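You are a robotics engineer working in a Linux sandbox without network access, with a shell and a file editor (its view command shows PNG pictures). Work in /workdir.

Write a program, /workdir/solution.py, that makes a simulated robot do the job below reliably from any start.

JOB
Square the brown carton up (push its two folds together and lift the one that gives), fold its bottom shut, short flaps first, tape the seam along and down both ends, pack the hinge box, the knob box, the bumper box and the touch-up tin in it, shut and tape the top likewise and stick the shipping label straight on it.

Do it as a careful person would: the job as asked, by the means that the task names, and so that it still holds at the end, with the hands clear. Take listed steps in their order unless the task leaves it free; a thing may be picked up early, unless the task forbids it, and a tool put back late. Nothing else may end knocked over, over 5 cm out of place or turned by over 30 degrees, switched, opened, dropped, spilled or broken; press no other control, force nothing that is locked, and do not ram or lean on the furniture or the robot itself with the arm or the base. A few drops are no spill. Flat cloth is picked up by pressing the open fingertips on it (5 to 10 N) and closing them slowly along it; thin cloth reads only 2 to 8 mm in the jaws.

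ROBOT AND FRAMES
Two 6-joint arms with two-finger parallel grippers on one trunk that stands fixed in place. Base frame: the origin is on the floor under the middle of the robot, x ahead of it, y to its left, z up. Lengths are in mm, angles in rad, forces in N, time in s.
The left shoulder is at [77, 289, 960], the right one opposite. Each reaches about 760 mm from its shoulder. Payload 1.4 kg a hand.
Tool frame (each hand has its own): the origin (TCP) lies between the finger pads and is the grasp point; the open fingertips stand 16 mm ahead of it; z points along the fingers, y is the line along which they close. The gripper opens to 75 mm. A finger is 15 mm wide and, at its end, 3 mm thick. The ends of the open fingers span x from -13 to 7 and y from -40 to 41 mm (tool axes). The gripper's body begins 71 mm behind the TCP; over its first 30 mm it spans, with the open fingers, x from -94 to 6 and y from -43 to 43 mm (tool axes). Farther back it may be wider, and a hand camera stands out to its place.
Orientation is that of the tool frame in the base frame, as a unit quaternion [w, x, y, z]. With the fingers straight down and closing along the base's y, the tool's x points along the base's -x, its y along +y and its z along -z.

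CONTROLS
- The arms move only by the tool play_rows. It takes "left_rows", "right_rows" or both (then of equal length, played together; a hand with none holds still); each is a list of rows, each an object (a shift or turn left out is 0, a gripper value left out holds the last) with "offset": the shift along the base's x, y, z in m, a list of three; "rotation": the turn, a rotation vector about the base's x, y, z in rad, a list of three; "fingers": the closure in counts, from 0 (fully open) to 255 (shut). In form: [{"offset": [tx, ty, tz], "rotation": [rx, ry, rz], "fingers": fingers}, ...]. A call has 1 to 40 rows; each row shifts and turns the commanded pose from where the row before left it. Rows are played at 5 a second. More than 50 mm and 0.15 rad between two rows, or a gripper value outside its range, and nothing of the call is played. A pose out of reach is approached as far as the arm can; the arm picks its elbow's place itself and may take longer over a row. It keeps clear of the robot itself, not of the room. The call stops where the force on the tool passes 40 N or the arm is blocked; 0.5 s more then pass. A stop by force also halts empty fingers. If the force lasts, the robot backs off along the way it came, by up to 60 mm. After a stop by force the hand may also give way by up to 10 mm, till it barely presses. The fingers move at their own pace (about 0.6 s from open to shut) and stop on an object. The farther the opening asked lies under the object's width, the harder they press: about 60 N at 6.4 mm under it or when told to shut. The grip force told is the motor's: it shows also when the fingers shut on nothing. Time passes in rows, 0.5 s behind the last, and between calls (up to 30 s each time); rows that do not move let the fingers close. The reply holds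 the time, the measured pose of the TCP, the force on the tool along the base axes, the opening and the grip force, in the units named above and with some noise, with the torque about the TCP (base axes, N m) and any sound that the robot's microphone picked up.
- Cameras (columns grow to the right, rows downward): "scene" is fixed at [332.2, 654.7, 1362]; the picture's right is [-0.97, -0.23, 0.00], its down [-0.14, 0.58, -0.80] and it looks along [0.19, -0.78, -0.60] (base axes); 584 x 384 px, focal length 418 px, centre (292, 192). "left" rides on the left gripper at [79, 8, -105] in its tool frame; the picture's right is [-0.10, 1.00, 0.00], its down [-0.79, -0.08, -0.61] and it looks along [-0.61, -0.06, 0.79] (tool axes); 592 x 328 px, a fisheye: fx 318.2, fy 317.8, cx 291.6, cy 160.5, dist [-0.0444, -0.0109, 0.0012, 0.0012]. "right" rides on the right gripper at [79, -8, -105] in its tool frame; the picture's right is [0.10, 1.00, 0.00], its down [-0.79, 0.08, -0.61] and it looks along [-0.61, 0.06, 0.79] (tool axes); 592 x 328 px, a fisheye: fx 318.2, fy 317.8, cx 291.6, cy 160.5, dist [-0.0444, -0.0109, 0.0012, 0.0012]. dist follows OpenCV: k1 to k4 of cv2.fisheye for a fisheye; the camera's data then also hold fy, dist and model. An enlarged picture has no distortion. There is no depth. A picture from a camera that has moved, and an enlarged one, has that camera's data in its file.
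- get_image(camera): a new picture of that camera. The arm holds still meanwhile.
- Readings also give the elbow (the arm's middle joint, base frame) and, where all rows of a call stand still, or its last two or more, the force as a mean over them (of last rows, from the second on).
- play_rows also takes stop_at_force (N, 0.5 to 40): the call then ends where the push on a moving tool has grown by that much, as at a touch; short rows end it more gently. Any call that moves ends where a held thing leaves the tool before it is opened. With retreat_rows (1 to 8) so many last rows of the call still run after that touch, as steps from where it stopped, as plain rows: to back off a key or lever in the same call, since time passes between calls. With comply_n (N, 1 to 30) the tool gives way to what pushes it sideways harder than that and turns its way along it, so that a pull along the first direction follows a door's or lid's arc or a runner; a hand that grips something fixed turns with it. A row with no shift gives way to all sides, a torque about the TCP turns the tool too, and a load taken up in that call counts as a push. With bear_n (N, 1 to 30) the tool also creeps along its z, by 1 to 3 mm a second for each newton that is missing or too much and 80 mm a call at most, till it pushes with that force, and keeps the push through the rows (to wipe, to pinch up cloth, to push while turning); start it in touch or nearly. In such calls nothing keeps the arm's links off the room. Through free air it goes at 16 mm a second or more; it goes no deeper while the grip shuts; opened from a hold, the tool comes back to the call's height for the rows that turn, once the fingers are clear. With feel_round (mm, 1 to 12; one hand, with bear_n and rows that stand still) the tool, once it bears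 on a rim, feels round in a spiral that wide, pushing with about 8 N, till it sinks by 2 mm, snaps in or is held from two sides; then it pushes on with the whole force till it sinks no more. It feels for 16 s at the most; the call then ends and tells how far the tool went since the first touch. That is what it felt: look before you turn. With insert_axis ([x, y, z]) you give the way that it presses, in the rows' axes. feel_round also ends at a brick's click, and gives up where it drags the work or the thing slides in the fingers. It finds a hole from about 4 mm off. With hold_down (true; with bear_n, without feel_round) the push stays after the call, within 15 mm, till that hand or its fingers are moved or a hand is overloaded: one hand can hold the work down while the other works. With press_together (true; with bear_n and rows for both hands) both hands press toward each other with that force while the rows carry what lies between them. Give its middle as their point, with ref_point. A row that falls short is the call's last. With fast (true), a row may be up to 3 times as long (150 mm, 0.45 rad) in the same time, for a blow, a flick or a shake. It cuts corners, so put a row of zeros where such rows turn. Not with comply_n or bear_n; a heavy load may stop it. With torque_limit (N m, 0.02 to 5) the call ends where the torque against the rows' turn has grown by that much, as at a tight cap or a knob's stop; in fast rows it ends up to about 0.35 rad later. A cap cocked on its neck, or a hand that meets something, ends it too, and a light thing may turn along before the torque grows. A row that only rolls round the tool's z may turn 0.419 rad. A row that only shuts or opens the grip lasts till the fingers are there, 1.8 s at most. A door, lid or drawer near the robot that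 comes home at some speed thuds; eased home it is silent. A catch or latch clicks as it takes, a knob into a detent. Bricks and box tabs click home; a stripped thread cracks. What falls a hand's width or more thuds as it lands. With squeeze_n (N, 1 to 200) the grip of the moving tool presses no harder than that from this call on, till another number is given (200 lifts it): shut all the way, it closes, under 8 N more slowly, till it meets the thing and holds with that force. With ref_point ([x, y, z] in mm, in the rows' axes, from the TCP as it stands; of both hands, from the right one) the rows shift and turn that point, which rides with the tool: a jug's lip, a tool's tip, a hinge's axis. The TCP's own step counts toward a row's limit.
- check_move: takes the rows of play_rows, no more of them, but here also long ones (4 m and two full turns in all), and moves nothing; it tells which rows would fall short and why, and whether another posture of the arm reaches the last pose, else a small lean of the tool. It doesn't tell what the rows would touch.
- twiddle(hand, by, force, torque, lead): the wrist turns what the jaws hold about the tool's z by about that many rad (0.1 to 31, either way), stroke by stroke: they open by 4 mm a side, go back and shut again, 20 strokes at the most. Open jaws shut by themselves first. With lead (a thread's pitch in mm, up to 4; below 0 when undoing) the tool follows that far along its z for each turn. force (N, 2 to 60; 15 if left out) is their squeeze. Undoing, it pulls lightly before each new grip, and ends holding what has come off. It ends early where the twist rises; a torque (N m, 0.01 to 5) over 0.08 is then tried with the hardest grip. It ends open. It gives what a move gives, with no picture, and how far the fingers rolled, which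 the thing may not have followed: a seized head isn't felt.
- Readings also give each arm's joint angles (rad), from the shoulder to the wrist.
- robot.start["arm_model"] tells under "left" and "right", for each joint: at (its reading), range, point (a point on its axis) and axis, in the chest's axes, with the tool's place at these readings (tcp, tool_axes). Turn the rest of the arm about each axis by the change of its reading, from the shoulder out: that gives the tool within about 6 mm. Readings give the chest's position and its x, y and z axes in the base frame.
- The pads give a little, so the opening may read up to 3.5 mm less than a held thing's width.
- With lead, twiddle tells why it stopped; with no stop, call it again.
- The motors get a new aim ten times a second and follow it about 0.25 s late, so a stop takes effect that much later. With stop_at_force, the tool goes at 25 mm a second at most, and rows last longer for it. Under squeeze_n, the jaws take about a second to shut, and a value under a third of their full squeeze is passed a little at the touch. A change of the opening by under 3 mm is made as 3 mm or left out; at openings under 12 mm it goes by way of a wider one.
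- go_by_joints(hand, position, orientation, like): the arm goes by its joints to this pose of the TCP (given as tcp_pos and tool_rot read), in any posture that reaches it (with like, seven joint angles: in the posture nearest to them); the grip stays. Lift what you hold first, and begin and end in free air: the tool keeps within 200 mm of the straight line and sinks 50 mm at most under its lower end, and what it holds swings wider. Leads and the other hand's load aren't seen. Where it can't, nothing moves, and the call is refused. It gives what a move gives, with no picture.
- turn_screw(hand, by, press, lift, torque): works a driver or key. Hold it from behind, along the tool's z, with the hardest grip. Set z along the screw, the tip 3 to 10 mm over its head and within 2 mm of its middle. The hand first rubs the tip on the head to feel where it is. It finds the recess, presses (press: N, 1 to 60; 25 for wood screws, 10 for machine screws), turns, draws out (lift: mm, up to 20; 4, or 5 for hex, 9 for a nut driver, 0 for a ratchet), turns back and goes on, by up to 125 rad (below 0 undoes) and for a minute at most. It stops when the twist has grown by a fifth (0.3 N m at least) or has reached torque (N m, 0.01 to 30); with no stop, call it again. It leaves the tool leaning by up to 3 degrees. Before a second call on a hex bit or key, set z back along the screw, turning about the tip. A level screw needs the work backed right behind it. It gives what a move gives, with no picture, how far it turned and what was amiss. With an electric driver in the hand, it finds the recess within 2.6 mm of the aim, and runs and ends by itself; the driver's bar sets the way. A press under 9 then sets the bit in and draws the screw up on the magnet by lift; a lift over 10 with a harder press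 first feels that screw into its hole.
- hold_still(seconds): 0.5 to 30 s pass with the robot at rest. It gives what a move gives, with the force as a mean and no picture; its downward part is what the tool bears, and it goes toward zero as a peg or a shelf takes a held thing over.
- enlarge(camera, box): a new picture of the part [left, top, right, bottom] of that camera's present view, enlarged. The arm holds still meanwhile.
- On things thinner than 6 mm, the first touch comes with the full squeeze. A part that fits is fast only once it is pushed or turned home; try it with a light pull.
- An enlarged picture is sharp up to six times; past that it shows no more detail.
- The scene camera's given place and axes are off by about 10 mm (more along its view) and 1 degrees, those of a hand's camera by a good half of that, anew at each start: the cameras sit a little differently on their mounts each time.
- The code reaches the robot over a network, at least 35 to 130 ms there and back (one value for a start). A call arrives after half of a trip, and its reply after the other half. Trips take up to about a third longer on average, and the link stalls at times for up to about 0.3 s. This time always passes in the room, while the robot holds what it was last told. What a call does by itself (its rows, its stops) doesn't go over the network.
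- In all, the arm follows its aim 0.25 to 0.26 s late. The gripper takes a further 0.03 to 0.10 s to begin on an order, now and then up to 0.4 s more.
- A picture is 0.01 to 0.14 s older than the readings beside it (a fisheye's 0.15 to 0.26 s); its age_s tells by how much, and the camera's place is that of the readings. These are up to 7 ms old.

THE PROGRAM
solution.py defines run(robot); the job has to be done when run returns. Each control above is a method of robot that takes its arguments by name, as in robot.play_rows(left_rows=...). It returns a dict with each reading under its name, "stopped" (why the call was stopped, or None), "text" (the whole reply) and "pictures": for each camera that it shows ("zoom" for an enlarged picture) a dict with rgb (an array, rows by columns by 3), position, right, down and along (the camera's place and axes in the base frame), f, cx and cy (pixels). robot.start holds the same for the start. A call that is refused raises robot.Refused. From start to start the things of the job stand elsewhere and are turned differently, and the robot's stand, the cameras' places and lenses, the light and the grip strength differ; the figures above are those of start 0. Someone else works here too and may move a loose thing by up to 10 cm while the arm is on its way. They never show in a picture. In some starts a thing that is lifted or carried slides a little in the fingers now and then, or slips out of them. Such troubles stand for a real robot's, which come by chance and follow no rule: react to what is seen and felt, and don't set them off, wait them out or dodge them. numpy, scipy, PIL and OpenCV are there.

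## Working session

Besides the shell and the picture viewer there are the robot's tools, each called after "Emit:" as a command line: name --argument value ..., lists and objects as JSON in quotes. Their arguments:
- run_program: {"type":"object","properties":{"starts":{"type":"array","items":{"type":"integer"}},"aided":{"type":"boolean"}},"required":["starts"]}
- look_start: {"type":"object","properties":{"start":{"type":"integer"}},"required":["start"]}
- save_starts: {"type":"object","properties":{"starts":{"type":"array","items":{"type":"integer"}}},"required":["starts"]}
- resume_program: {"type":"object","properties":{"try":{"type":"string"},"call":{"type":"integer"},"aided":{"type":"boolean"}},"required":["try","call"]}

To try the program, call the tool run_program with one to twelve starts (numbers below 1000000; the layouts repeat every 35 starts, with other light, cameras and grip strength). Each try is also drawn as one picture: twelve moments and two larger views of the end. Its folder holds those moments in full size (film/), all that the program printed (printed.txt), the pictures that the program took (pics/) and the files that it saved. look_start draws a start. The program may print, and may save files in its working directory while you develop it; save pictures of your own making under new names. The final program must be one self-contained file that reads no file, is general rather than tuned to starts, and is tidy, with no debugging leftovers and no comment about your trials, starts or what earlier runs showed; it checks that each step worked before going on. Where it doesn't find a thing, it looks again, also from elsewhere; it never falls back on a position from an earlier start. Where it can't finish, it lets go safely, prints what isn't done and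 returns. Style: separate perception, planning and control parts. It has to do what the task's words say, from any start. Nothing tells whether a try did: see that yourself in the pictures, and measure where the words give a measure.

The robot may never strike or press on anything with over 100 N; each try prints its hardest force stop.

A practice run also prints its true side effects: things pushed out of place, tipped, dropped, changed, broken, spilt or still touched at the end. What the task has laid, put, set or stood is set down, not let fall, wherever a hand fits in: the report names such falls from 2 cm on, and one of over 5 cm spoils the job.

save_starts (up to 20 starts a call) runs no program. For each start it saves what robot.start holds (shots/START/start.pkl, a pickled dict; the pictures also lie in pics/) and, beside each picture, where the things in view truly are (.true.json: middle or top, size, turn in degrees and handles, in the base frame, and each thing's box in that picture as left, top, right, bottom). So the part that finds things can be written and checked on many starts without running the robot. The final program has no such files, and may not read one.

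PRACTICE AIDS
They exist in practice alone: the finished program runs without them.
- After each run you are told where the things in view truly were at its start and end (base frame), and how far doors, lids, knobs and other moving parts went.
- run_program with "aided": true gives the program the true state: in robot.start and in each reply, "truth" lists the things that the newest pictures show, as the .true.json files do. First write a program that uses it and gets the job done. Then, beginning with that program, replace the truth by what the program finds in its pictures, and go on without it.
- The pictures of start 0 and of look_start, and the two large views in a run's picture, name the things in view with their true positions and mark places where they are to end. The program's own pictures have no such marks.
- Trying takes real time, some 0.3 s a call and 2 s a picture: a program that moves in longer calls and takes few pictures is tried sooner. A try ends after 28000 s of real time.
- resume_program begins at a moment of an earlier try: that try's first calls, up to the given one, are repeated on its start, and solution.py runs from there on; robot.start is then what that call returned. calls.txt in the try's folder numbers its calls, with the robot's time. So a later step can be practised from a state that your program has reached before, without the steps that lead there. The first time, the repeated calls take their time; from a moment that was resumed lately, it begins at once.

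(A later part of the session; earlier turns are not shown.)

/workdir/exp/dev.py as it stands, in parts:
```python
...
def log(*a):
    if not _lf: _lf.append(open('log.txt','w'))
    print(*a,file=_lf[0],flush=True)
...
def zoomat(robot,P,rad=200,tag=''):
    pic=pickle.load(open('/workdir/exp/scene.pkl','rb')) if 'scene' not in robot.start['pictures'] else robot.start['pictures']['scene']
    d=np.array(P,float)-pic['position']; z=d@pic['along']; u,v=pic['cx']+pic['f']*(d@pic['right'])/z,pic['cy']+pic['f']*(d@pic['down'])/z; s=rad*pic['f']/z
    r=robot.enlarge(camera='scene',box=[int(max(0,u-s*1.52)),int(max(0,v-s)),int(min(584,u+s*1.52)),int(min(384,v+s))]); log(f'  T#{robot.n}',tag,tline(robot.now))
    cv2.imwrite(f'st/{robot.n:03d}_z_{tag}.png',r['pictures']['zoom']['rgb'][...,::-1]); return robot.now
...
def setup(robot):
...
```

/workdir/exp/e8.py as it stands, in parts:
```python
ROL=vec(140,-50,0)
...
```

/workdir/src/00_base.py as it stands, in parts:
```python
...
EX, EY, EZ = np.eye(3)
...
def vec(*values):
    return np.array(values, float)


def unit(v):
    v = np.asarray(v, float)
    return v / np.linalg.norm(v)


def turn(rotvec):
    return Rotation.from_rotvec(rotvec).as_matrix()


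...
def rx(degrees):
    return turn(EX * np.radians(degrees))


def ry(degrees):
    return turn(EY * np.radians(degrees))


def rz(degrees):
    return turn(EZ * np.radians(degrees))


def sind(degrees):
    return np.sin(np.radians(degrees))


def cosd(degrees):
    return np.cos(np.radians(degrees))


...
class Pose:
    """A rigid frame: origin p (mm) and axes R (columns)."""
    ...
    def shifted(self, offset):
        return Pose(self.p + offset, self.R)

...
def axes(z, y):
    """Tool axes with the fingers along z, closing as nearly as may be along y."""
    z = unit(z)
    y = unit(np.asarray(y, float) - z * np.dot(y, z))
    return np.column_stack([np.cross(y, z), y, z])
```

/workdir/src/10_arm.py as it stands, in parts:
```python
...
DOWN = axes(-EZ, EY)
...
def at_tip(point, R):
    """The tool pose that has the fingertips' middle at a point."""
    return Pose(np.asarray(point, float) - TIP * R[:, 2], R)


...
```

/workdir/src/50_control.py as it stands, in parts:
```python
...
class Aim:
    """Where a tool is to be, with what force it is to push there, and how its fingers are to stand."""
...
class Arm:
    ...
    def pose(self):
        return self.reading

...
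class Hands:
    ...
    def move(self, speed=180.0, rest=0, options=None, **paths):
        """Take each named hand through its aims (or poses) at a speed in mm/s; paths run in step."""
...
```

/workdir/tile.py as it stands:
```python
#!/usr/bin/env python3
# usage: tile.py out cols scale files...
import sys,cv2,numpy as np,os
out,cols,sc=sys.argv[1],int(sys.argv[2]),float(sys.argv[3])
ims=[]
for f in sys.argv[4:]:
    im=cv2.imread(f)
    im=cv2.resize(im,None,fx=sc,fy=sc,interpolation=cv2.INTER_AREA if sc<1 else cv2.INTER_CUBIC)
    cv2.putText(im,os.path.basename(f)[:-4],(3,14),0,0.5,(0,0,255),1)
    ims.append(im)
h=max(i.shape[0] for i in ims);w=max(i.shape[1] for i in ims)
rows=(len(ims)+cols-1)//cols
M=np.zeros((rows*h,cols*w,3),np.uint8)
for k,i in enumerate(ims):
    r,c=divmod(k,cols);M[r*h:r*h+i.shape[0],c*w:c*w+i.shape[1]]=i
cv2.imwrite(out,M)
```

Emit:
run_program --starts '[8]' --aided true

```text
start 8: the program ran to its end; ended at 40 s after 28 calls; force stops 0; side effects: parcel back top is still touched; parcel gun is still touched; picture: runs/017_start8/film.png
truly, at the start (base frame, mm): brown carton middle [425.0, 155.0, 742.0], turned -90.0 degrees; hinge box middle [325.0, -199.0, 762.0], turned -158.0 degrees; brown carton inside top [380.0, 155.0, 828.0], turned -90.0 degrees; knob box middle [343.0, -383.0, 765.0], turned -12.0 degrees; bumper box middle [368.0, -297.0, 754.0], turned 104.0 degrees; touch-up tin middle [454.0, -314.0, 758.0], turned -143.0 degrees; shipping label middle [615.0, -260.0, 815.0], turned -90.0 degrees; brown carton front bottom flap middle [331.0, 155.0, 742.0], turned to 0.0 degrees (shut 90.0, open 0.0); brown carton left bottom flap middle [335.0, 190.0, 749.0], turned to 0.0 degrees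 (shut 90.0, open 0.0); brown carton back bottom flap middle [331.0, -15.0, 752.0], turned to 0.0 degrees (shut 90.0, open 0.0); brown carton left wall middle [425.0, 190.0, 749.0], turned to 2.0 degrees (shut 90.0, open 0.0); brown carton back wall middle [425.0, -15.0, 752.0], turned to 178.0 degrees (shut 90.0, open 0.0); brown carton front top flap middle [519.0, 155.0, 742.0], turned to 0.0 degrees (shut 90.0, open 0.0); brown carton left top flap middle [515.0, 190.0, 749.0], turned to 0.0 degrees (shut 90.0, open 0.0); brown carton back top flap middle [519.0, -15.0, 752.0], turned to 0.0 degrees (shut 90.0, open 0.0); red tape gun middle [444.0, 402.0, 769.0], turned 5.0 degrees
truly, at the end (base frame, mm): brown carton middle [425.0, 155.0, 746.0], turned -90.0 degrees; hinge box middle [325.0, -199.0, 762.0], turned -158.0 degrees; brown carton inside top [380.0, 152.0, 833.0], turned -90.0 degrees; knob box middle [343.0, -383.0, 765.0], turned -12.0 degrees; bumper box middle [368.0, -297.0, 754.0], turned 104.0 degrees; touch-up tin middle [454.0, -314.0, 758.0], turned -143.0 degrees; shipping label middle [615.0, -260.0, 815.0], turned -90.0 degrees; brown carton right top flap middle [515.0, -50.0, 742.0], turned to 0.0 degrees (shut 90.0, open 0.0); brown carton right wall middle [425.0, -50.0, 742.0], turned to 2.0 degrees (shut 90.0, open 0.0); red tape gun middle [410.0, 184.0, 935.0], turned -54.0 degrees; brown carton back top flap middle [519.0, -15.0, 750.0], turned to 0.3 degrees (shut 90.0, open 0.0); brown carton back wall middle [425.0, -15.0, 750.0], turned to 178.0 degrees (shut 90.0, open 0.0); brown carton right bottom flap middle [335.0, -50.0, 742.0], turned to -0.0 degrees (shut 90.0, open 0.0); brown carton back bottom flap middle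 [331.0, -15.0, 750.0], turned to 0.0 degrees (shut 90.0, open 0.0); label feeder middle [641.0, -260.0, 777.0], turned -90.0 degrees; brown carton left wall middle [425.0, 190.0, 754.0], turned to 2.0 degrees (shut 90.0, open 0.0)
truly, parts that move: brown carton front bottom flap turns from 90 (shut) to 0 (open) degrees: 0 at the start, 0 to 0 on the way, -0 at the end; brown carton left bottom flap turns from 90 (shut) to 0 (open) degrees: 0 at the start, 0 to 0 on the way, 0 at the end; brown carton back bottom flap turns from 90 (shut) to 0 (open) degrees: 0 at the start, 0 to 0 on the way, 0 at the end; brown carton left wall turns from 90 (shut) to 0 (open) degrees: 2 at the start, 2 to 2 on the way, 2 at the end; brown carton back wall turns from 90 (shut) to 0 (open) degrees: 178 at the start, 178 to 178 on the way, 178 at the end; brown carton front top flap turns from 90 (shut) to 0 (open) degrees: 0 at the start, 0 to 0.1 on the way, -0 at the end; brown carton left top flap turns from 90 (shut) to 0 (open) degrees: 0 at the start, 0 to 0.4 on the way, 0.3 at the end; brown carton back top flap turns from 90 (shut) to 0 (open) degrees: 0 at the start, 0 to 0.3 on the way, 0.3 at the end
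```

```bash
cd /workdir && W=260 ./last '^#|TEXT|tape' 3 0.8 | sed "s/'name'.*'centre'//; s/'size'.*'yaw'/yaw/; s/'foot.*//"; d=$(ls -d runs/*/ | tail -1); ./tile.py v/a.png 3 0.8 $d/st/*_z_*.png;  ./tile.py v/b.png 2 1 $d/st/*left*.png
```

```text
runs/017_start8/
#1 t2.4 l aim [346.1 380.  871. ] err [-6.  -0.7 -2.7] [-0.3  1.4  1.4] F [ 0.2 -1.6  2.8] w 60.0
#1 t2.4 r aim [ 500. -115.  850.] err [ 0.  -2.9 -7.2] [-0.8  0.5 -0.5] F [-10.6  -0.7  -1.6] w 0.0
#2 t4.6 l aim [376.1 380.  751. ] err [-7.9 -1.1 -3.3] [-0.2  1.1  0.1] F [-1.1  1.   3.2] w 60.0
#2 t4.6 r aim [ 500. -115.  753.] err [-12.6  -8.5 -10.4] [-1.6  3.   0.3] F [-3.5 -0.5 11.4] w 0.0
#3 t6.1 l aim [376.1 380.  751. ] err [-4.4 -0.6 -3.1] [0.  0.4 0. ] F [-2.7  0.   5.4] w 22.0
    [('red tape gun', {: [444.0, 400.0, 769.0], yaw: 7.0, 'tilt': 0, 
#5 t8.8 l aim [376.1 380.  881. ] err [ 2.1 -0.8 -0.6] [ 0.2 -0.4  0.1] F [ 1.8  0.9 -7.1] w 21.8
    [('red tape gun', {: [448.0, 400.0, 896.0], yaw: 6.0, 'tilt': 1, 
#7 t14.9 l aim [523.  67. 803.] err [ 3.5 -2.6 -6.4] [-0.9  1.   0.1] F [-3.1  7.8 -4.1] w 21.8
    [('red tape gun', {: [540.0, 60.0, 931.0], yaw: -68.0, 'tilt': 86, 
#10 t17.3 l aim [523.  67. 766.] err [ 6.4  9.  10.6] [ 1.4 -1.1  0.2] F [-2.2  7.1  8.1] w 21.8
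    [('red tape gun', {: [539.0, 67.0, 915.0], yaw: -49.0, 'tilt': 89, 
#12 t22.8 l aim [470. 120. 766.] err [11.6 -8.3 18.3] [-3.5 -4.1  1.4] F [ 3.3 -4.1 -0.2] w 21.8
    [('red tape gun', {: [434.0, 163.0, 901.0], yaw: -47.0, 'tilt': 90, 
#15 t25.5 l aim [417. 173. 766.] err [11.5 -8.7 16.7] [-3.2 -3.9  1.3] F [ 1.6 -4.6  0. ] w 21.8
    [('red tape gun', {: [380.0, 213.0, 901.0], yaw: -47.0, 'tilt': 90, 
#17 t28.1 l aim [417. 173. 766.] err [ 16.7 -14.3  14.6] [-3.  -3.6  0.4] F [-0.1  3.   3.6] w 21.8
    [('red tape gun', {: [410.0, 184.0, 915.0], yaw: -49.0, 'tilt': 89, 
#19 t30.6 l aim [417. 173. 766.] err [ 16.5 -12.8  11.8] [-2.6 -3.2  0.5] F [-0.1  3.7  4.6] w 21.8
    [('red tape gun', {: [436.0, 160.0, 917.0], yaw: -52.0, 'tilt': 88, 
#21 t33.1 l aim [417. 173. 766.] err [11.3 -0.7  7.3] [-0.2 -2.3  0.2] F [-1.5  4.7  4.6] w 21.8
    [('red tape gun', {: [459.0, 141.0, 907.0], yaw: 165.0, 'tilt': 89, 
#23 t34.9 l aim [417. 173. 766.] err [6.  4.6 4.1] [ 0.8 -1.  -0.1] F [-2.   6.3  3. ] w 21.8
    [('red tape gun', {: [472.0, 128.0, 893.0], yaw: 142.0, 'tilt': 88, 
#26 t39.3 l aim [409.9 180.1 803. ] err [-2.5  5.6 -3. ] [ 0.7 -0.2  0.7] F [ 2.6 -6.7 -5.5] w 21.8
    [('red tape gun', {: [410.0, 184.0, 935.0], yaw: -54.0, 'tilt': 88, 
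```

View /workdir/v/a.png

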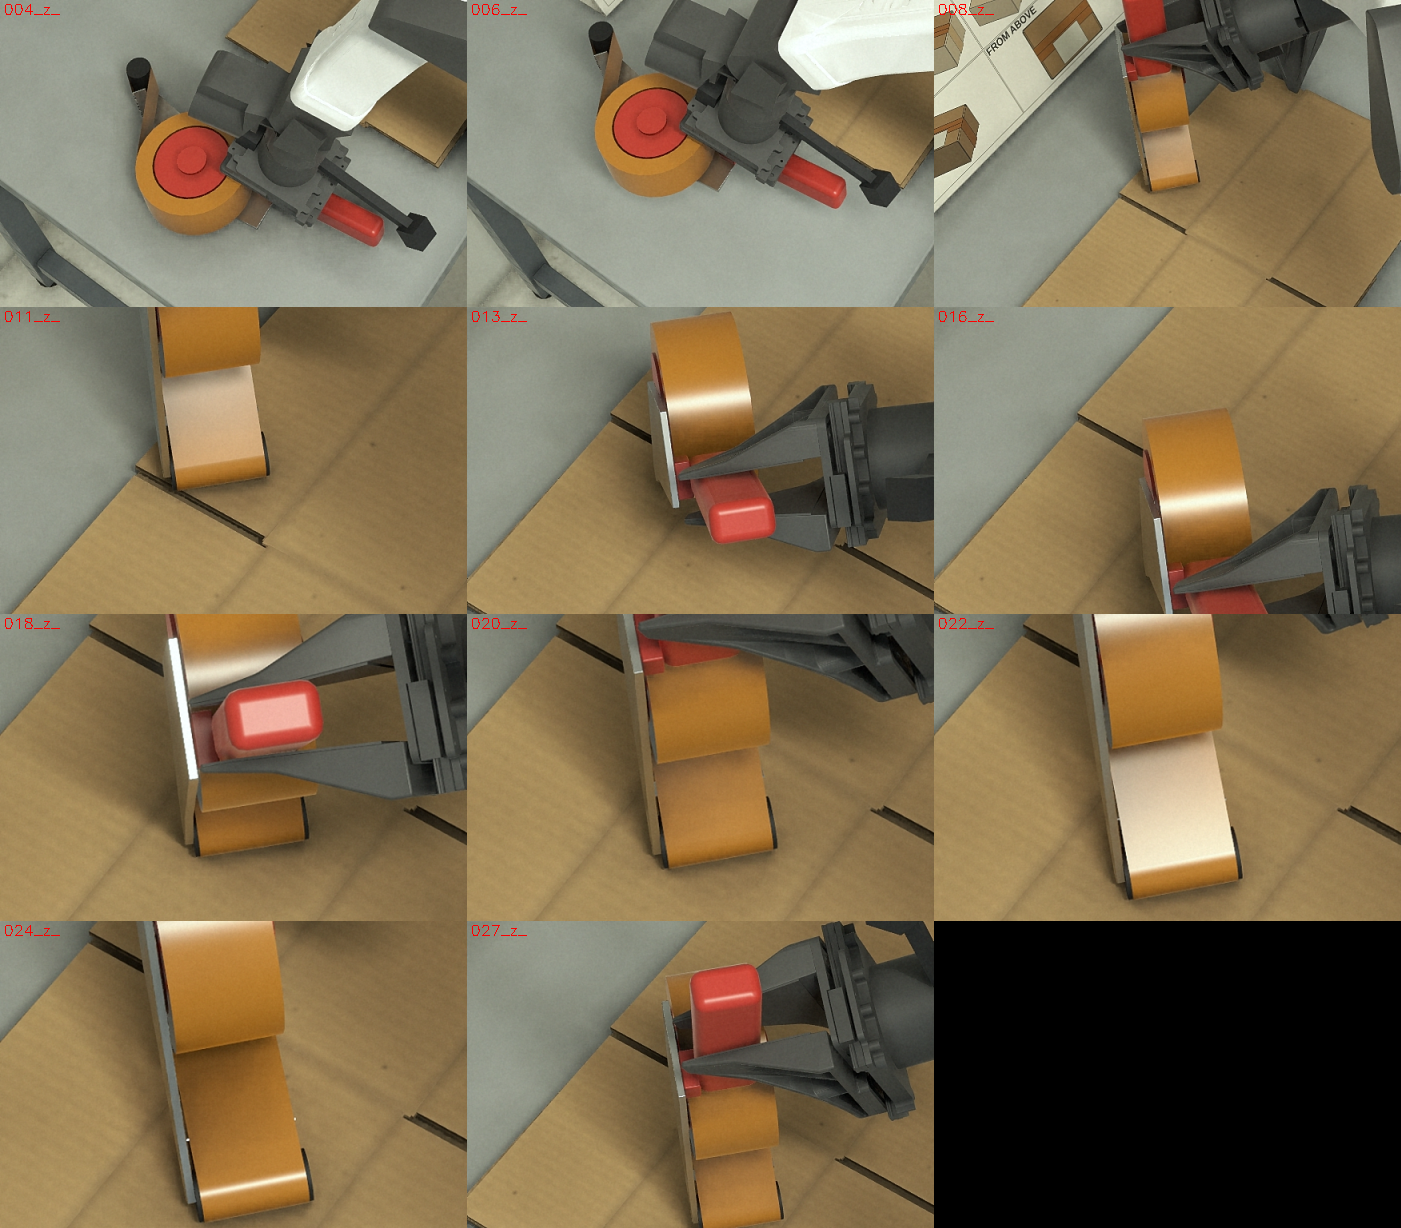

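View /workdir/v/b.png

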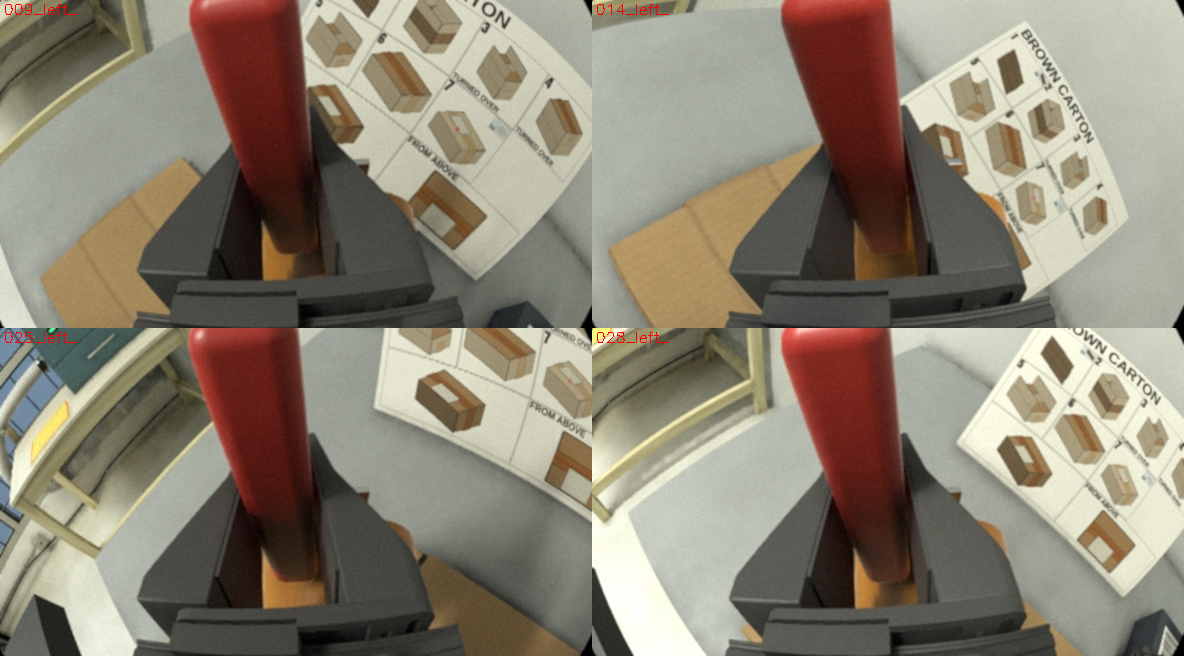

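```bash
cd /workdir && { sed -n '1,4p' exp/e8.py; cat <<'E'
def run(robot):
    robot,H=setup(robot)
    T=Pose((-75,-16,-3),ry(-20)@DOWN)
    def gl(): log('   ',[(n,t) for n,t in robot.now.items() if 'tape' in n])
    cam=np.array(robot.start['pictures']['scene']['position']); P=vec(560,300,950)
    z=unit(cam-P); R=axes(z,EY)
    for i,Q in enumerate((np.eye(3),rx(-35),rx(35))):
        H.move(left=Pose(P-R@Q@ROL,R@Q)@T,speed=120); zoomat(robot,P+R@vec(-20,25,0),55); gl()
        if i==0: zoomat(robot,P+R@vec(-130,45,0),160)
E
} > exp/e9.py; ./mk e9 017_start8 5
```

```text
dry ok, rows 27
```

Emit:
resume_program --try "017_start8" --call 5 --aided true

```text
start 8: the program ran to its end; ended at 16 s after 7 calls; force stops 0; side effects: parcel back top is still touched; parcel gun is still touched; picture: runs/018_start8/film.png
truly, at the start (base frame, mm): brown carton middle [425.0, 155.0, 742.0], turned -90.0 degrees; hinge box middle [325.0, -199.0, 762.0], turned -158.0 degrees; brown carton inside top [380.0, 155.0, 828.0], turned -90.0 degrees; knob box middle [343.0, -383.0, 765.0], turned -12.0 degrees; bumper box middle [368.0, -297.0, 754.0], turned 104.0 degrees; touch-up tin middle [454.0, -314.0, 758.0], turned -143.0 degrees; shipping label middle [615.0, -260.0, 815.0], turned -90.0 degrees; brown carton front bottom flap middle [331.0, 155.0, 742.0], turned to 0.0 degrees (shut 90.0, open 0.0); brown carton left bottom flap middle [335.0, 190.0, 749.0], turned to 0.0 degrees (shut 90.0, open 0.0); brown carton back bottom flap middle [331.0, -15.0, 752.0], turned to 0.0 degrees (shut 90.0, open 0.0); brown carton left wall middle [425.0, 190.0, 749.0], turned to 2.0 degrees (shut 90.0, open 0.0); brown carton back wall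 middle [425.0, -15.0, 752.0], turned to 178.0 degrees (shut 90.0, open 0.0); brown carton front top flap middle [519.0, 155.0, 742.0], turned to 0.0 degrees (shut 90.0, open 0.0); brown carton left top flap middle [515.0, 190.0, 749.0], turned to 0.0 degrees (shut 90.0, open 0.0); brown carton back top flap middle [519.0, -15.0, 752.0], turned to 0.0 degrees (shut 90.0, open 0.0); red tape gun middle [444.0, 402.0, 769.0], turned 5.0 degrees
truly, at the end (base frame, mm): hinge box middle [325.0, -199.0, 762.0], turned -158.0 degrees; brown carton inside top [381.0, 152.0, 833.0], turned -90.0 degrees; knob box middle [343.0, -383.0, 765.0], turned -12.0 degrees; bumper box middle [368.0, -297.0, 754.0], turned 104.0 degrees; touch-up tin middle [454.0, -314.0, 758.0], turned -143.0 degrees; shipping label middle [615.0, -260.0, 815.0], turned -90.0 degrees; brown carton right top flap middle [515.0, -50.0, 742.0], turned to 0.1 degrees (shut 90.0, open 0.0); brown carton right wall middle [425.0, -50.0, 742.0], turned to 2.0 degrees (shut 90.0, open 0.0); red tape gun middle [432.0, 347.0, 873.0], turned 0.0 degrees; brown carton back top flap middle [519.0, -15.0, 750.0], turned to 0.3 degrees (shut 90.0, open 0.0); brown carton back wall middle [425.0, -15.0, 750.0], turned to 178.0 degrees (shut 90.0, open 0.0); brown carton left bottom flap middle [335.0, 190.0, 754.0], turned to 0.0 degrees (shut 90.0, open 0.0); brown carton left wall middle [425.0, 190.0, 754.0], turned to 2.0 degrees (shut 90.0, open 0.0); brown carton right bottom flap middle [335.0, -50.0, 742.0], turned to -0.0 degrees (shut 90.0, open 0.0); brown carton back bottom flap middle [331.0, -15.0, 750.0], turned to 0.0 degrees (shut 90.0, open 0.0); brown carton front bottom flap middle [331.0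, 155.0, 746.0], turned to -0.0 degrees (shut 90.0, open 0.0)
truly, parts that move: brown carton front bottom flap turns from 90 (shut) to 0 (open) degrees: 0 at the start, 0 to 0 on the way, -0 at the end; brown carton left bottom flap turns from 90 (shut) to 0 (open) degrees: 0 at the start, 0 to 0 on the way, 0 at the end; brown carton back bottom flap turns from 90 (shut) to 0 (open) degrees: 0 at the start, 0 to 0 on the way, 0 at the end; brown carton left wall turns from 90 (shut) to 0 (open) degrees: 2 at the start, 2 to 2 on the way, 2 at the end; brown carton back wall turns from 90 (shut) to 0 (open) degrees: 178 at the start, 178 to 178 on the way, 178 at the end; brown carton front top flap turns from 90 (shut) to 0 (open) degrees: 0 at the start, 0 to 0 on the way, 0 at the end; brown carton left top flap turns from 90 (shut) to 0 (open) degrees: 0 at the start, 0 to 0 on the way, 0 at the end; brown carton back top flap turns from 90 (shut) to 0 (open) degrees: 0 at the start, 0 to 0.3 on the way, 0.3 at the end
```

```bash
cd /workdir && W=260 ./last '^#|TEXT|tape' 2 1.2 | sed "s/'name'.*'centre'//; s/'size'.*'yaw'/yaw/"
```

```text
runs/018_start8/
#6 t10.8 l aim [394.2 324.9 818.5] err [-17.3  -3.3 -12.4] [-0.9  4.6  0.7] F [ 0.7 -0.9  0.6] w 21.8
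    [('red tape gun', {: [443.0, 345.0, 846.0], yaw: 4.0, 'tilt': 35, 'foot_top_z': [732.0, 960.0], 'handles': [[357.0, 323.0, 811.0]]})]
#9 t13.0 l aim [398.8 303.6 810.8] err [-3.  -0.5 -5.9] [0.2 2.1 0.6] F [-2.1 -5.4 -1.2] w 21.8
    [('red tape gun', {: [469.0, 332.0, 835.0], yaw: 6.0, 'tilt': 64, 'foot_top_z': [707.0, 963.0], 'handles': [[379.0, 313.0, 809.0]]})]
#11 t16.2 l aim [384.3 337.2 835.4] err [-5.8 -4.8 -8. ] [-1.   1.6 -1.3] F [ 5.5  2.2 -6.7] w 21.8
    [('red tape gun', {: [432.0, 346.0, 872.0], yaw: 0.0, 'tilt': 31, 'foot_top_z': [763.0, 982.0], 'handles': [[351.0, 330.0, 825.0]]})]
```

View /workdir/v/a.png

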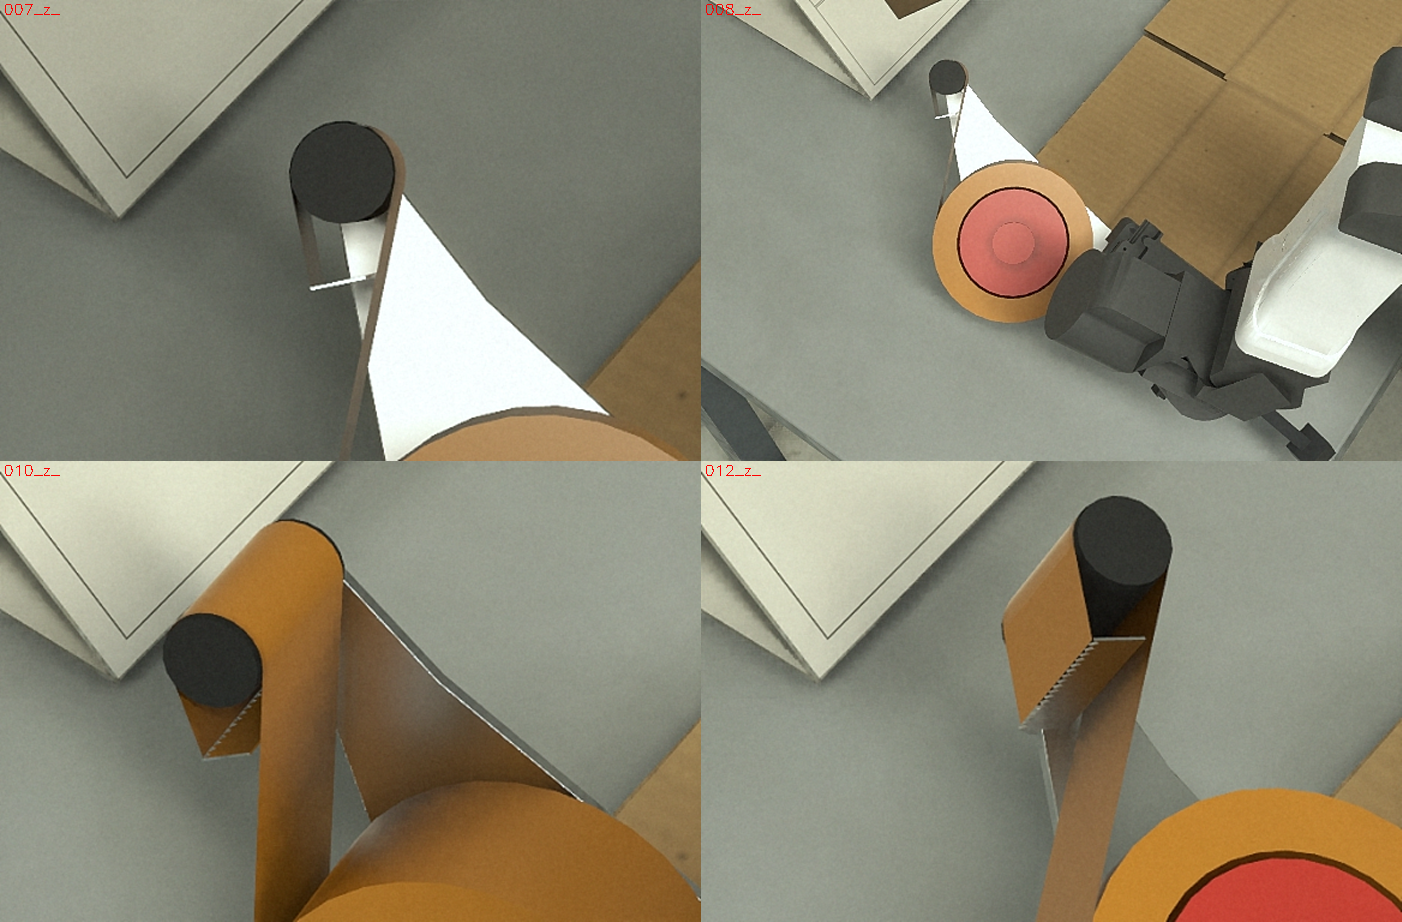

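```bash
cd /workdir && ls runs/017_start8/film; python3 -c "
import cv2
a=cv2.imread('runs/017_start8/film.png'); print(a.shape); h=a.shape[0]; cv2.imwrite('v/a.png',a[int(h*0.58):])"
```

```text
00_0s.png
01_6s.png
02_6s.png
03_15s.png
04_23s.png
05_23s.png
06_28s.png
07_28s.png
08_33s.png
09_39s.png
10_39s.png
11_40s.png
(1000, 1280, 3)
```

View /workdir/v/a.png

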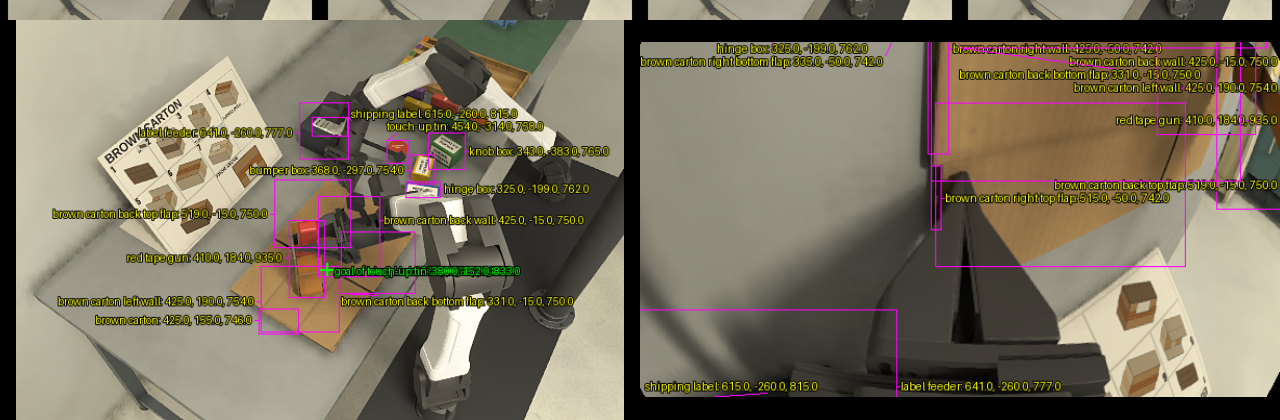

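```bash
cd /workdir && cat >> exp/dev.py <<'E'
def handzoom(robot,hand,P,rad,tag=''):
    pic=robot.get_image(camera=hand)['pictures'][hand]
    d=np.array(P,float)-pic['position']; x,y,z=d@pic['right'],d@pic['down'],d@pic['along']; r=np.hypot(x,y); t=np.arctan2(r,z); t*=1-0.0444*t*t
    u,v=pic['cx']+pic['f']*t*x/r,pic['cy']+pic['f']*t*y/r; s=rad*pic['f']/np.linalg.norm(d)
    box=[int(max(0,u-s*1.5)),int(max(0,v-s)),int(min(592,u+s*1.5)),int(min(328,v+s))]
    if box[2]-box[0]>20 and box[3]-box[1]>20: pic=robot.enlarge(camera=hand,box=box)['pictures']['zoom']
    cv2.imwrite(f'st/{robot.n:03d}_{hand}z_{tag}.png',pic['rgb'][...,::-1])
ROL=vec(140,-50,0)
def gun_at(P,d,psi,eps=0):
    gx=-(cosd(psi)*d+sind(psi)*EZ); gy=-sind(psi)*d+cosd(psi)*EZ
    R=turn(d*np.radians(eps))@np.column_stack([gx,gy,np.cross(gx,gy)]); return Pose(P-R@ROL,R)
def gl(robot):
    t=robot.now.get('red tape gun')
    if t: log('   gun',t['centre'],t['yaw'],t['tilt'],t['handles'])
E
cat > exp/e9.py <<'E'
def run(robot):
    robot,H=setup(robot)
    H.move(right=[at_tip([490,-125,800],rx(30)@DOWN),Aim(at_tip([360,-100,800],rz(55)@ry(-10)@DOWN),fingers=75)])
    handzoom(robot,'right',[470,120,770],110)
    H.move(left=H.left.aim.pose.shifted([60,60,20]),speed=50); zoomat(robot,[470,120,770],130); handzoom(robot,'right',[470,120,770],110)
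E
./mk e9 017_start8 28
```

```text
TIGHT (32, 'left') -0.06 0.51 0.00 2.32 -0.03 2.63 -2.11 [ 443.  272. 1037.]
dry ok, rows 21
```

Emit:
resume_program --try "017_start8" --call 28

```text
start 8: the program crashed; ended at 43 s after 3 calls; force stops 0; side effects: parcel gun is still touched; picture: runs/019_start8/film.png
truly, at the start (base frame, mm): brown carton middle [425.0, 155.0, 742.0], turned -90.0 degrees; hinge box middle [325.0, -199.0, 762.0], turned -158.0 degrees; brown carton inside top [380.0, 155.0, 828.0], turned -90.0 degrees; knob box middle [343.0, -383.0, 765.0], turned -12.0 degrees; bumper box middle [368.0, -297.0, 754.0], turned 104.0 degrees; touch-up tin middle [454.0, -314.0, 758.0], turned -143.0 degrees; shipping label middle [615.0, -260.0, 815.0], turned -90.0 degrees; brown carton front bottom flap middle [331.0, 155.0, 742.0], turned to 0.0 degrees (shut 90.0, open 0.0); brown carton left bottom flap middle [335.0, 190.0, 749.0], turned to 0.0 degrees (shut 90.0, open 0.0); brown carton back bottom flap middle [331.0, -15.0, 752.0], turned to 0.0 degrees (shut 90.0, open 0.0); brown carton left wall middle [425.0, 190.0, 749.0], turned to 2.0 degrees (shut 90.0, open 0.0); brown carton back wall middle [425.0, -15.0, 752.0], turned to 178.0 degrees (shut 90.0, open 0.0); brown carton front top flap middle [519.0, 155.0, 742.0], turned to 0.0 degrees (shut 90.0, open 0.0); brown carton left top flap middle [515.0, 190.0, 749.0], turned to 0.0 degrees (shut 90.0, open 0.0); brown carton back top flap middle [519.0, -15.0, 752.0], turned to 0.0 degrees (shut 90.0, open 0.0); red tape gun middle [444.0, 402.0, 769.0], turned 5.0 degrees
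truly, at the end (base frame, mm): brown carton middle [428.0, 154.0, 742.0], turned -92.0 degrees; hinge box middle [325.0, -199.0, 762.0], turned -158.0 degrees; brown carton inside top [384.0, 156.0, 829.0], turned -92.0 degrees; knob box middle [343.0, -383.0, 765.0], turned -12.0 degrees; bumper box middle [368.0, -297.0, 754.0], turned 104.0 degrees; touch-up tin middle [454.0, -314.0, 758.0], turned -143.0 degrees; shipping label middle [615.0, -260.0, 815.0], turned -90.0 degrees; brown carton right bottom flap middle [332.0, -48.0, 745.0], turned to 0.0 degrees (shut 90.0, open 0.0); brown carton back bottom flap middle [330.0, -13.0, 752.0], turned to 0.0 degrees (shut 90.0, open 0.0); red tape gun middle [410.0, 184.0, 934.0], turned -54.0 degrees; brown carton right wall middle [422.0, -51.0, 745.0], turned to 2.0 degrees (shut 90.0, open 0.0); brown carton back wall middle [423.0, -15.0, 752.0], turned to 178.0 degrees (shut 90.0, open 0.0); brown carton right top flap middle [512.0, -53.0, 745.0], turned to 0.0 degrees (shut 90.0, open 0.0); brown carton back top flap middle [517.0, -18.0, 751.0], turned to 0.3 degrees (shut 90.0, open 0.0); brown carton left wall middle [429.0, 189.0, 749.0], turned to 2.0 degrees (shut 90.0, open 0.0); brown carton front bottom flap middle [334.0, 157.0, 742.0], turned to -0.0 degrees (shut 90.0, open 0.0)
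truly, parts that move: brown carton front bottom flap turns from 90 (shut) to 0 (open) degrees: 0 at the start, 0 to 0 on the way, -0 at the end; brown carton left bottom flap turns from 90 (shut) to 0 (open) degrees: 0 at the start, 0 to 0 on the way, 0 at the end; brown carton back bottom flap turns from 90 (shut) to 0 (open) degrees: 0 at the start, 0 to 0 on the way, 0 at the end; brown carton left wall turns from 90 (shut) to 0 (open) degrees: 2 at the start, 2 to 2 on the way, 2 at the end; brown carton back wall turns from 90 (shut) to 0 (open) degrees: 178 at the start, 178 to 178 on the way, 178 at the end; brown carton front top flap turns from 90 (shut) to 0 (open) degrees: 0 at the start, 0 to 0.1 on the way, -0 at the end; brown carton left top flap turns from 90 (shut) to 0 (open) degrees: 0 at the start, 0 to 0.4 on the way, 0.3 at the end; brown carton back top flap turns from 90 (shut) to 0 (open) degrees: 0 at the start, 0 to 0.3 on the way, 0.3 at the end
Traceback (most recent call last):
  File "solution.py", line 381, in run
    H.move(left=H.left.aim.pose.shifted([60,60,20]),speed=50); zoomat(robot,[470,120,770],130); handzoom(robot,'right',[470,120,770],110)
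    ~~~~~~^^^^^^^^^^^^^^^^^^^^^^^^^^^^^^^^^^^^^^^^^^^^^^^^^^^
  File "solution.py", line 273, in move
    return self.play({hand: aims + [aims[-1]] * rest for hand, aims in rows.items()}, options or {})
           ~~~~~~~~~^^^^^^^^^^^^^^^^^^^^^^^^^^^^^^^^^^^^^^^^^^^^^^^^^^^^^^^^^^^^^^^^^^^^^^^^^^^^^^^^
  File "solution.py", line 334, in play
    ok=_play(self,aims,options); r=self.robot
  File "solution.py", line 279, in play
    commands = {hand: self[hand].command_for(aim) for hand, aim in zip(aims, together)}
                      ~~~~~~~~~~~~~~~~~~~~~~^^^^^
  File "solution.py", line 233, in command_for
    raise Failure(f"the {self.hand} hand cannot reach {aim.pose.p.round()}")
<run_path>.Failure: the left hand cannot reach [ 443.  272. 1037.]
```

```bash
cd /workdir && ./last '^#|TEXT|tape' 3 0.8
```

```text
runs/019_start8/
#29 t42.5 r aim [ 360. -100.  800.] err [-6.5  1.6 -1.7] [ 0.4  1.4 -0.2] F [ 5.2  3.9 -1. ] w 74.5
    commands = {hand: self[hand].command_for(aim) for hand, aim in zip(aims, together)}
                      ~~~~~~~~~~~~~~~~~~~~~~^^^^^
  File "solution.py", line 233, in command_for
    raise Failure(f"the {self.hand} hand cannot reach {aim.pose.p.round()}")
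<run_path>.Failure: the left hand cannot reach [ 443.  272. 1037.]
```

View /workdir/v/a.png

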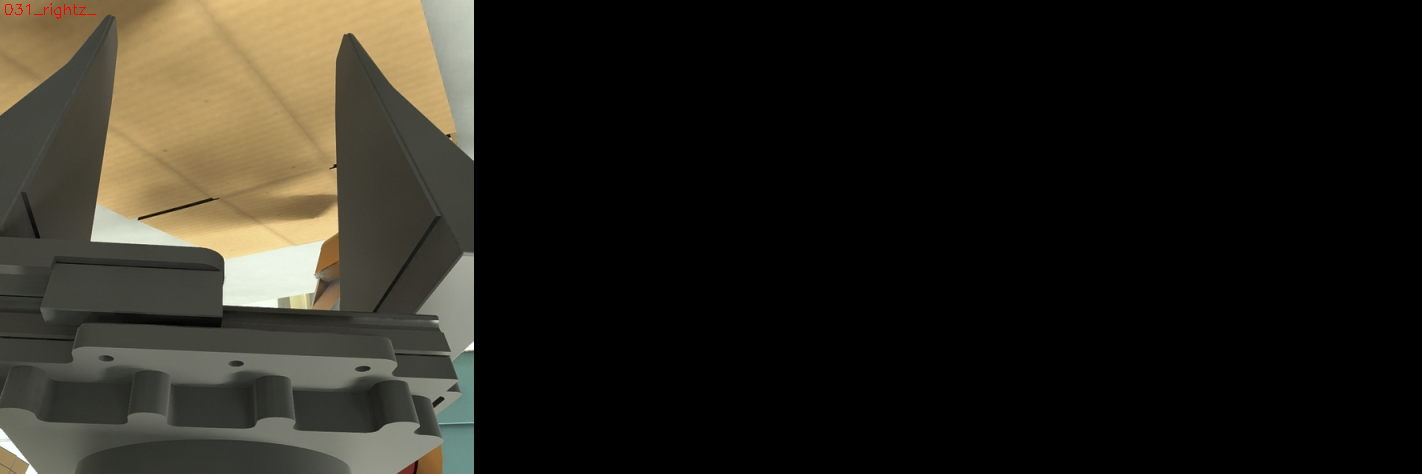

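```bash
cd /workdir && cat > exp/e9.py <<'E'
def run(robot):
    robot,H=setup(robot)
    T=Pose((-75,-16,-3),ry(-20)@DOWN)
    H.move(right=[at_tip([490,-125,800],rx(30)@DOWN),Aim(at_tip([450,-250,900],DOWN),fingers=75)])
    d=rz(135)[:,0]; c=vec(470,120,753)
    def A(s,h,psi,f=0,eps=0): return Aim(gun_at(c+s*d+h*EZ,d,psi,eps)@T,(0,0,-f))
    for psi,f,eps,dirn in ((70,14,0,1),(70,6,4,1),(70,6,-4,1),(70,6,0,-1),(25,5,0,1)):
        s=30 if psi>40 else -20
        H.move(left=[A(s,40,psi,0,eps)],speed=100)
        H.move(left=[A(s,13,psi,0,eps),A(s,13,psi,f,eps)],speed=50,rest=8); gl(robot)
        H.move(left=[A(s+40*dirn,13,psi,f,eps)],speed=20); gl(robot)
        H.move(left=[A(s+40*dirn,13,psi,0,eps),A(s+40*dirn,55,psi,0,eps)],speed=50); gl(robot); zoomat(robot,c+(s+40*dirn)*d+[0,0,30],90)
E
./mk e9 017_start8 7
```

```text
TIGHT (31, 'left') 0.07 0.81 0.60 2.91 -1.47 2.82 -1.53 [330. 264. 888.]
TIGHT (32, 'left') 0.07 0.81 0.60 2.91 -1.47 2.82 -1.53 [330. 264. 888.]
dry ok, rows 190
```

Emit:
resume_program --try "017_start8" --call 7 --aided true

```text
start 8: the program ran to its end; ended at 66 s after 26 calls; force stops 0; side effects: parcel gun is still touched; picture: runs/020_start8/film.png
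truly, at the start (base frame, mm): brown carton middle [425.0, 155.0, 742.0], turned -90.0 degrees; hinge box middle [325.0, -199.0, 762.0], turned -158.0 degrees; brown carton inside top [380.0, 155.0, 828.0], turned -90.0 degrees; knob box middle [343.0, -383.0, 765.0], turned -12.0 degrees; bumper box middle [368.0, -297.0, 754.0], turned 104.0 degrees; touch-up tin middle [454.0, -314.0, 758.0], turned -143.0 degrees; shipping label middle [615.0, -260.0, 815.0], turned -90.0 degrees; brown carton front bottom flap middle [331.0, 155.0, 742.0], turned to 0.0 degrees (shut 90.0, open 0.0); brown carton left bottom flap middle [335.0, 190.0, 749.0], turned to 0.0 degrees (shut 90.0, open 0.0); brown carton back bottom flap middle [331.0, -15.0, 752.0], turned to 0.0 degrees (shut 90.0, open 0.0); brown carton left wall middle [425.0, 190.0, 749.0], turned to 2.0 degrees (shut 90.0, open 0.0); brown carton back wall middle [425.0, -15.0, 752.0], turned to 178.0 degrees (shut 90.0, open 0.0); brown carton front top flap middle [519.0, 155.0, 742.0], turned to 0.0 degrees (shut 90.0, open 0.0); brown carton left top flap middle [515.0, 190.0, 749.0], turned to 0.0 degrees (shut 90.0, open 0.0); brown carton back top flap middle [519.0, -15.0, 752.0], turned to 0.0 degrees (shut 90.0, open 0.0); red tape gun middle [444.0, 402.0, 769.0], turned 5.0 degrees
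truly, at the end (base frame, mm): brown carton middle [427.0, 155.0, 742.0], turned -91.0 degrees; hinge box middle [325.0, -199.0, 762.0], turned -158.0 degrees; brown carton inside top [382.0, 156.0, 828.0], turned -91.0 degrees; knob box middle [343.0, -383.0, 765.0], turned -12.0 degrees; bumper box middle [368.0, -297.0, 754.0], turned 104.0 degrees; touch-up tin middle [454.0, -314.0, 758.0], turned -143.0 degrees; shipping label middle [615.0, -260.0, 815.0], turned -90.0 degrees; red tape gun middle [386.0, 203.0, 898.0], turned -48.0 degrees; brown carton left bottom flap middle [337.0, 192.0, 749.0], turned to 0.0 degrees (shut 90.0, open 0.0); brown carton left wall middle [427.0, 190.0, 749.0], turned to 2.0 degrees (shut 90.0, open 0.0); brown carton front bottom flap middle [333.0, 156.0, 742.0], turned to 0.0 degrees (shut 90.0, open 0.0); label feeder middle [641.0, -260.0, 777.0], turned -90.0 degrees; brown carton left top flap middle [517.0, 189.0, 748.0], turned to 0.2 degrees (shut 90.0, open 0.0); brown carton right wall middle [424.0, -50.0, 745.0], turned to 2.0 degrees (shut 90.0, open 0.0); brown carton right top flap middle [513.0, -51.0, 745.0], turned to -0.0 degrees (shut 90.0, open 0.0); brown carton front top flap middle [521.0, 153.0, 742.0], turned to 0.0 degrees (shut 90.0, open 0.0)
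truly, parts that move: brown carton front bottom flap turns from 90 (shut) to 0 (open) degrees: 0 at the start, 0 to 0 on the way, 0 at the end; brown carton left bottom flap turns from 90 (shut) to 0 (open) degrees: 0 at the start, 0 to 0 on the way, 0 at the end; brown carton back bottom flap turns from 90 (shut) to 0 (open) degrees: 0 at the start, 0 to 0 on the way, 0 at the end; brown carton left wall turns from 90 (shut) to 0 (open) degrees: 2 at the start, 2 to 2 on the way, 2 at the end; brown carton back wall turns from 90 (shut) to 0 (open) degrees: 178 at the start, 178 to 178 on the way, 178 at the end; brown carton front top flap turns from 90 (shut) to 0 (open) degrees: 0 at the start, 0 to 0 on the way, 0 at the end; brown carton left top flap turns from 90 (shut) to 0 (open) degrees: 0 at the start, 0 to 0.2 on the way, 0.2 at the end; brown carton back top flap turns from 90 (shut) to 0 (open) degrees: 0 at the start, 0 to 0.4 on the way, 0.4 at the end
```

```bash
cd /workdir && ./last '^#|TEXT|gun' 3 0.7
```

```text
runs/020_start8/
#8 t17.1 r aim [ 450. -250.  900.] err [3.4 5.5 3.1] [ 1.4 -0.9 -0.1] F [-1.2  0.9 -2.6] w 74.5
#9 t19.1 l aim [448.8 141.2 793. ] err [-8.6  7.1 -8. ] [0.9 2.  0.4] F [ 2.6 -6.6 -5.3] w 21.8
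#10 t22.9 l aim [448.8 141.2 766. ] err [ 6.5 -0.1  5.6] [-0.  -1.8  0.3] F [-0.5  4.6 12.9] w 21.8
   gun [454.0, 147.0, 914.0] -48.0 89 [[423.0, 179.0, 997.0]]
#11 t25.4 l aim [420.5 169.5 766. ] err [11.4 -9.6  6.4] [-2.  -2.8  0.5] F [ 3.  -3.6  8.4] w 21.8
   gun [428.0, 170.0, 913.0] -49.0 88 [[395.0, 206.0, 995.0]]
#12 t28.1 l aim [420.5 169.5 808. ] err [1.9 1.8 0.3] [ 0.3 -0.8  0.5] F [ 1.6 -0.2 -7.7] w 21.8
   gun [422.0, 171.0, 943.0] -54.0 88 [[395.0, 204.0, 1027.0]]
#14 t29.4 l aim [448.8 141.2 793. ] err [ 0.1  0.7 -1.7] [ 0.3 -0.  -0. ] F [-4.7  4.1 -3.6] w 21.8
#15 t32.6 l aim [448.8 141.2 766. ] err [7.5 1.5 9.3] [ 0.4 -1.7  0.2] F [-2.  -1.8  9.6] w 21.8
   gun [460.0, 149.0, 914.0] -63.0 85 [[435.0, 187.0, 998.0]]
#16 t35.2 l aim [420.5 169.5 766. ] err [ 9.9 -1.1 10.1] [ 0.1 -2.4  0.5] F [ 2.  -5.6  2.5] w 21.8
   gun [432.0, 176.0, 913.0] -61.0 85 [[406.0, 214.0, 996.0]]
#17 t37.2 l aim [420.5 169.5 808. ] err [-2.6  1.3 -2.3] [0.4 0.6 0.1] F [-0.2  0.  -8. ] w 21.8
   gun [426.0, 175.0, 939.0] -72.0 82 [[406.0, 213.0, 1024.0]]
#19 t38.5 l aim [448.8 141.2 793. ] err [-7.7  0.1 -5.9] [0.4 1.8 0. ] F [-0.7  7.3 -3.8] w 21.8
#20 t41.6 l aim [448.8 141.2 766. ] err [ 6.9  2.3 10.4] [ 0.8 -2.7  0.2] F [0.1 3.6 7.1] w 21.8
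   gun [445.0, 137.0, 915.0] -33.0 94 [[410.0, 165.0, 998.0]]
#21 t44.2 l aim [420.5 169.5 766. ] err [13.1 -3.2 11.2] [-0.6 -3.9  0.5] F [ 1.1 -5.2  1.8] w 21.8
   gun [420.0, 164.0, 914.0] -35.0 94 [[383.0, 194.0, 996.0]]
#22 t46.2 l aim [420.5 169.5 808. ] err [4.  4.5 4.3] [ 0.7 -1.6  0.6] F [ 0.1 -0.3 -8.7] w 21.8
   gun [417.0, 164.0, 947.0] -38.0 93 [[384.0, 193.0, 1031.0]]
#24 t47.5 l aim [448.8 141.2 793. ] err [-0.8  2.5 -1.9] [ 0.8 -0.  -0.3] F [-4.1  5.5 -3.1] w 21.8
#25 t50.7 l aim [448.8 141.2 766. ] err [3.8 3.2 8.9] [ 1.2 -1.  -0.3] F [-1.6  0.2  9.1] w 21.8
   gun [452.0, 142.0, 914.0] -51.0 89 [[424.0, 174.0, 999.0]]
#26 t53.3 l aim [477.1 112.9 766. ] err [-2.1 16.   9.3] [3.5 0.4 0.1] F [-3.3  5.4  6.1] w 21.8
   gun [477.0, 121.0, 914.0] -49.0 89 [[451.0, 149.0, 1001.0]]
#27 t55.3 l aim [477.1 112.9 808. ] err [-1.7  5.8 -2.9] [ 1.3  0.9 -0. ] F [ 0.4 -0.7 -6.9] w 21.8
   gun [479.0, 114.0, 938.0] -59.0 87 [[455.0, 146.0, 1024.0]]
#29 t58.0 l aim [484.1 105.9 793. ] err [-4.9 10.9 -5.8] [2.  0.4 1.5] F [-0.9 -2.5 -0.1] w 21.8
#30 t61.1 l aim [484.1 105.9 766. ] err [ 7.1 -5.3 15.5] [-2.1 -2.6  1.2] F [-1.5  0.   6.5] w 21.8
   gun [421.0, 171.0, 871.0] -47.0 90 [[358.0, 239.0, 894.0]]
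#31 t63.7 l aim [455.9 134.1 766. ] err [ 4.8 -8.3 11.2] [-2.8 -2.2  0.7] F [-0.6 -7.9 11.2] w 22.0
   gun [393.0, 197.0, 868.0] -48.0 89 [[331.0, 266.0, 890.0]]
#32 t65.7 l aim [455.9 134.1 808. ] err [-1.4  3.7  2. ] [ 0.1 -0.8  0.9] F [ 3.1 -2.4 -9.5] w 21.8
   gun [386.0, 203.0, 899.0] -48.0 90 [[326.0, 271.0, 929.0]]
```

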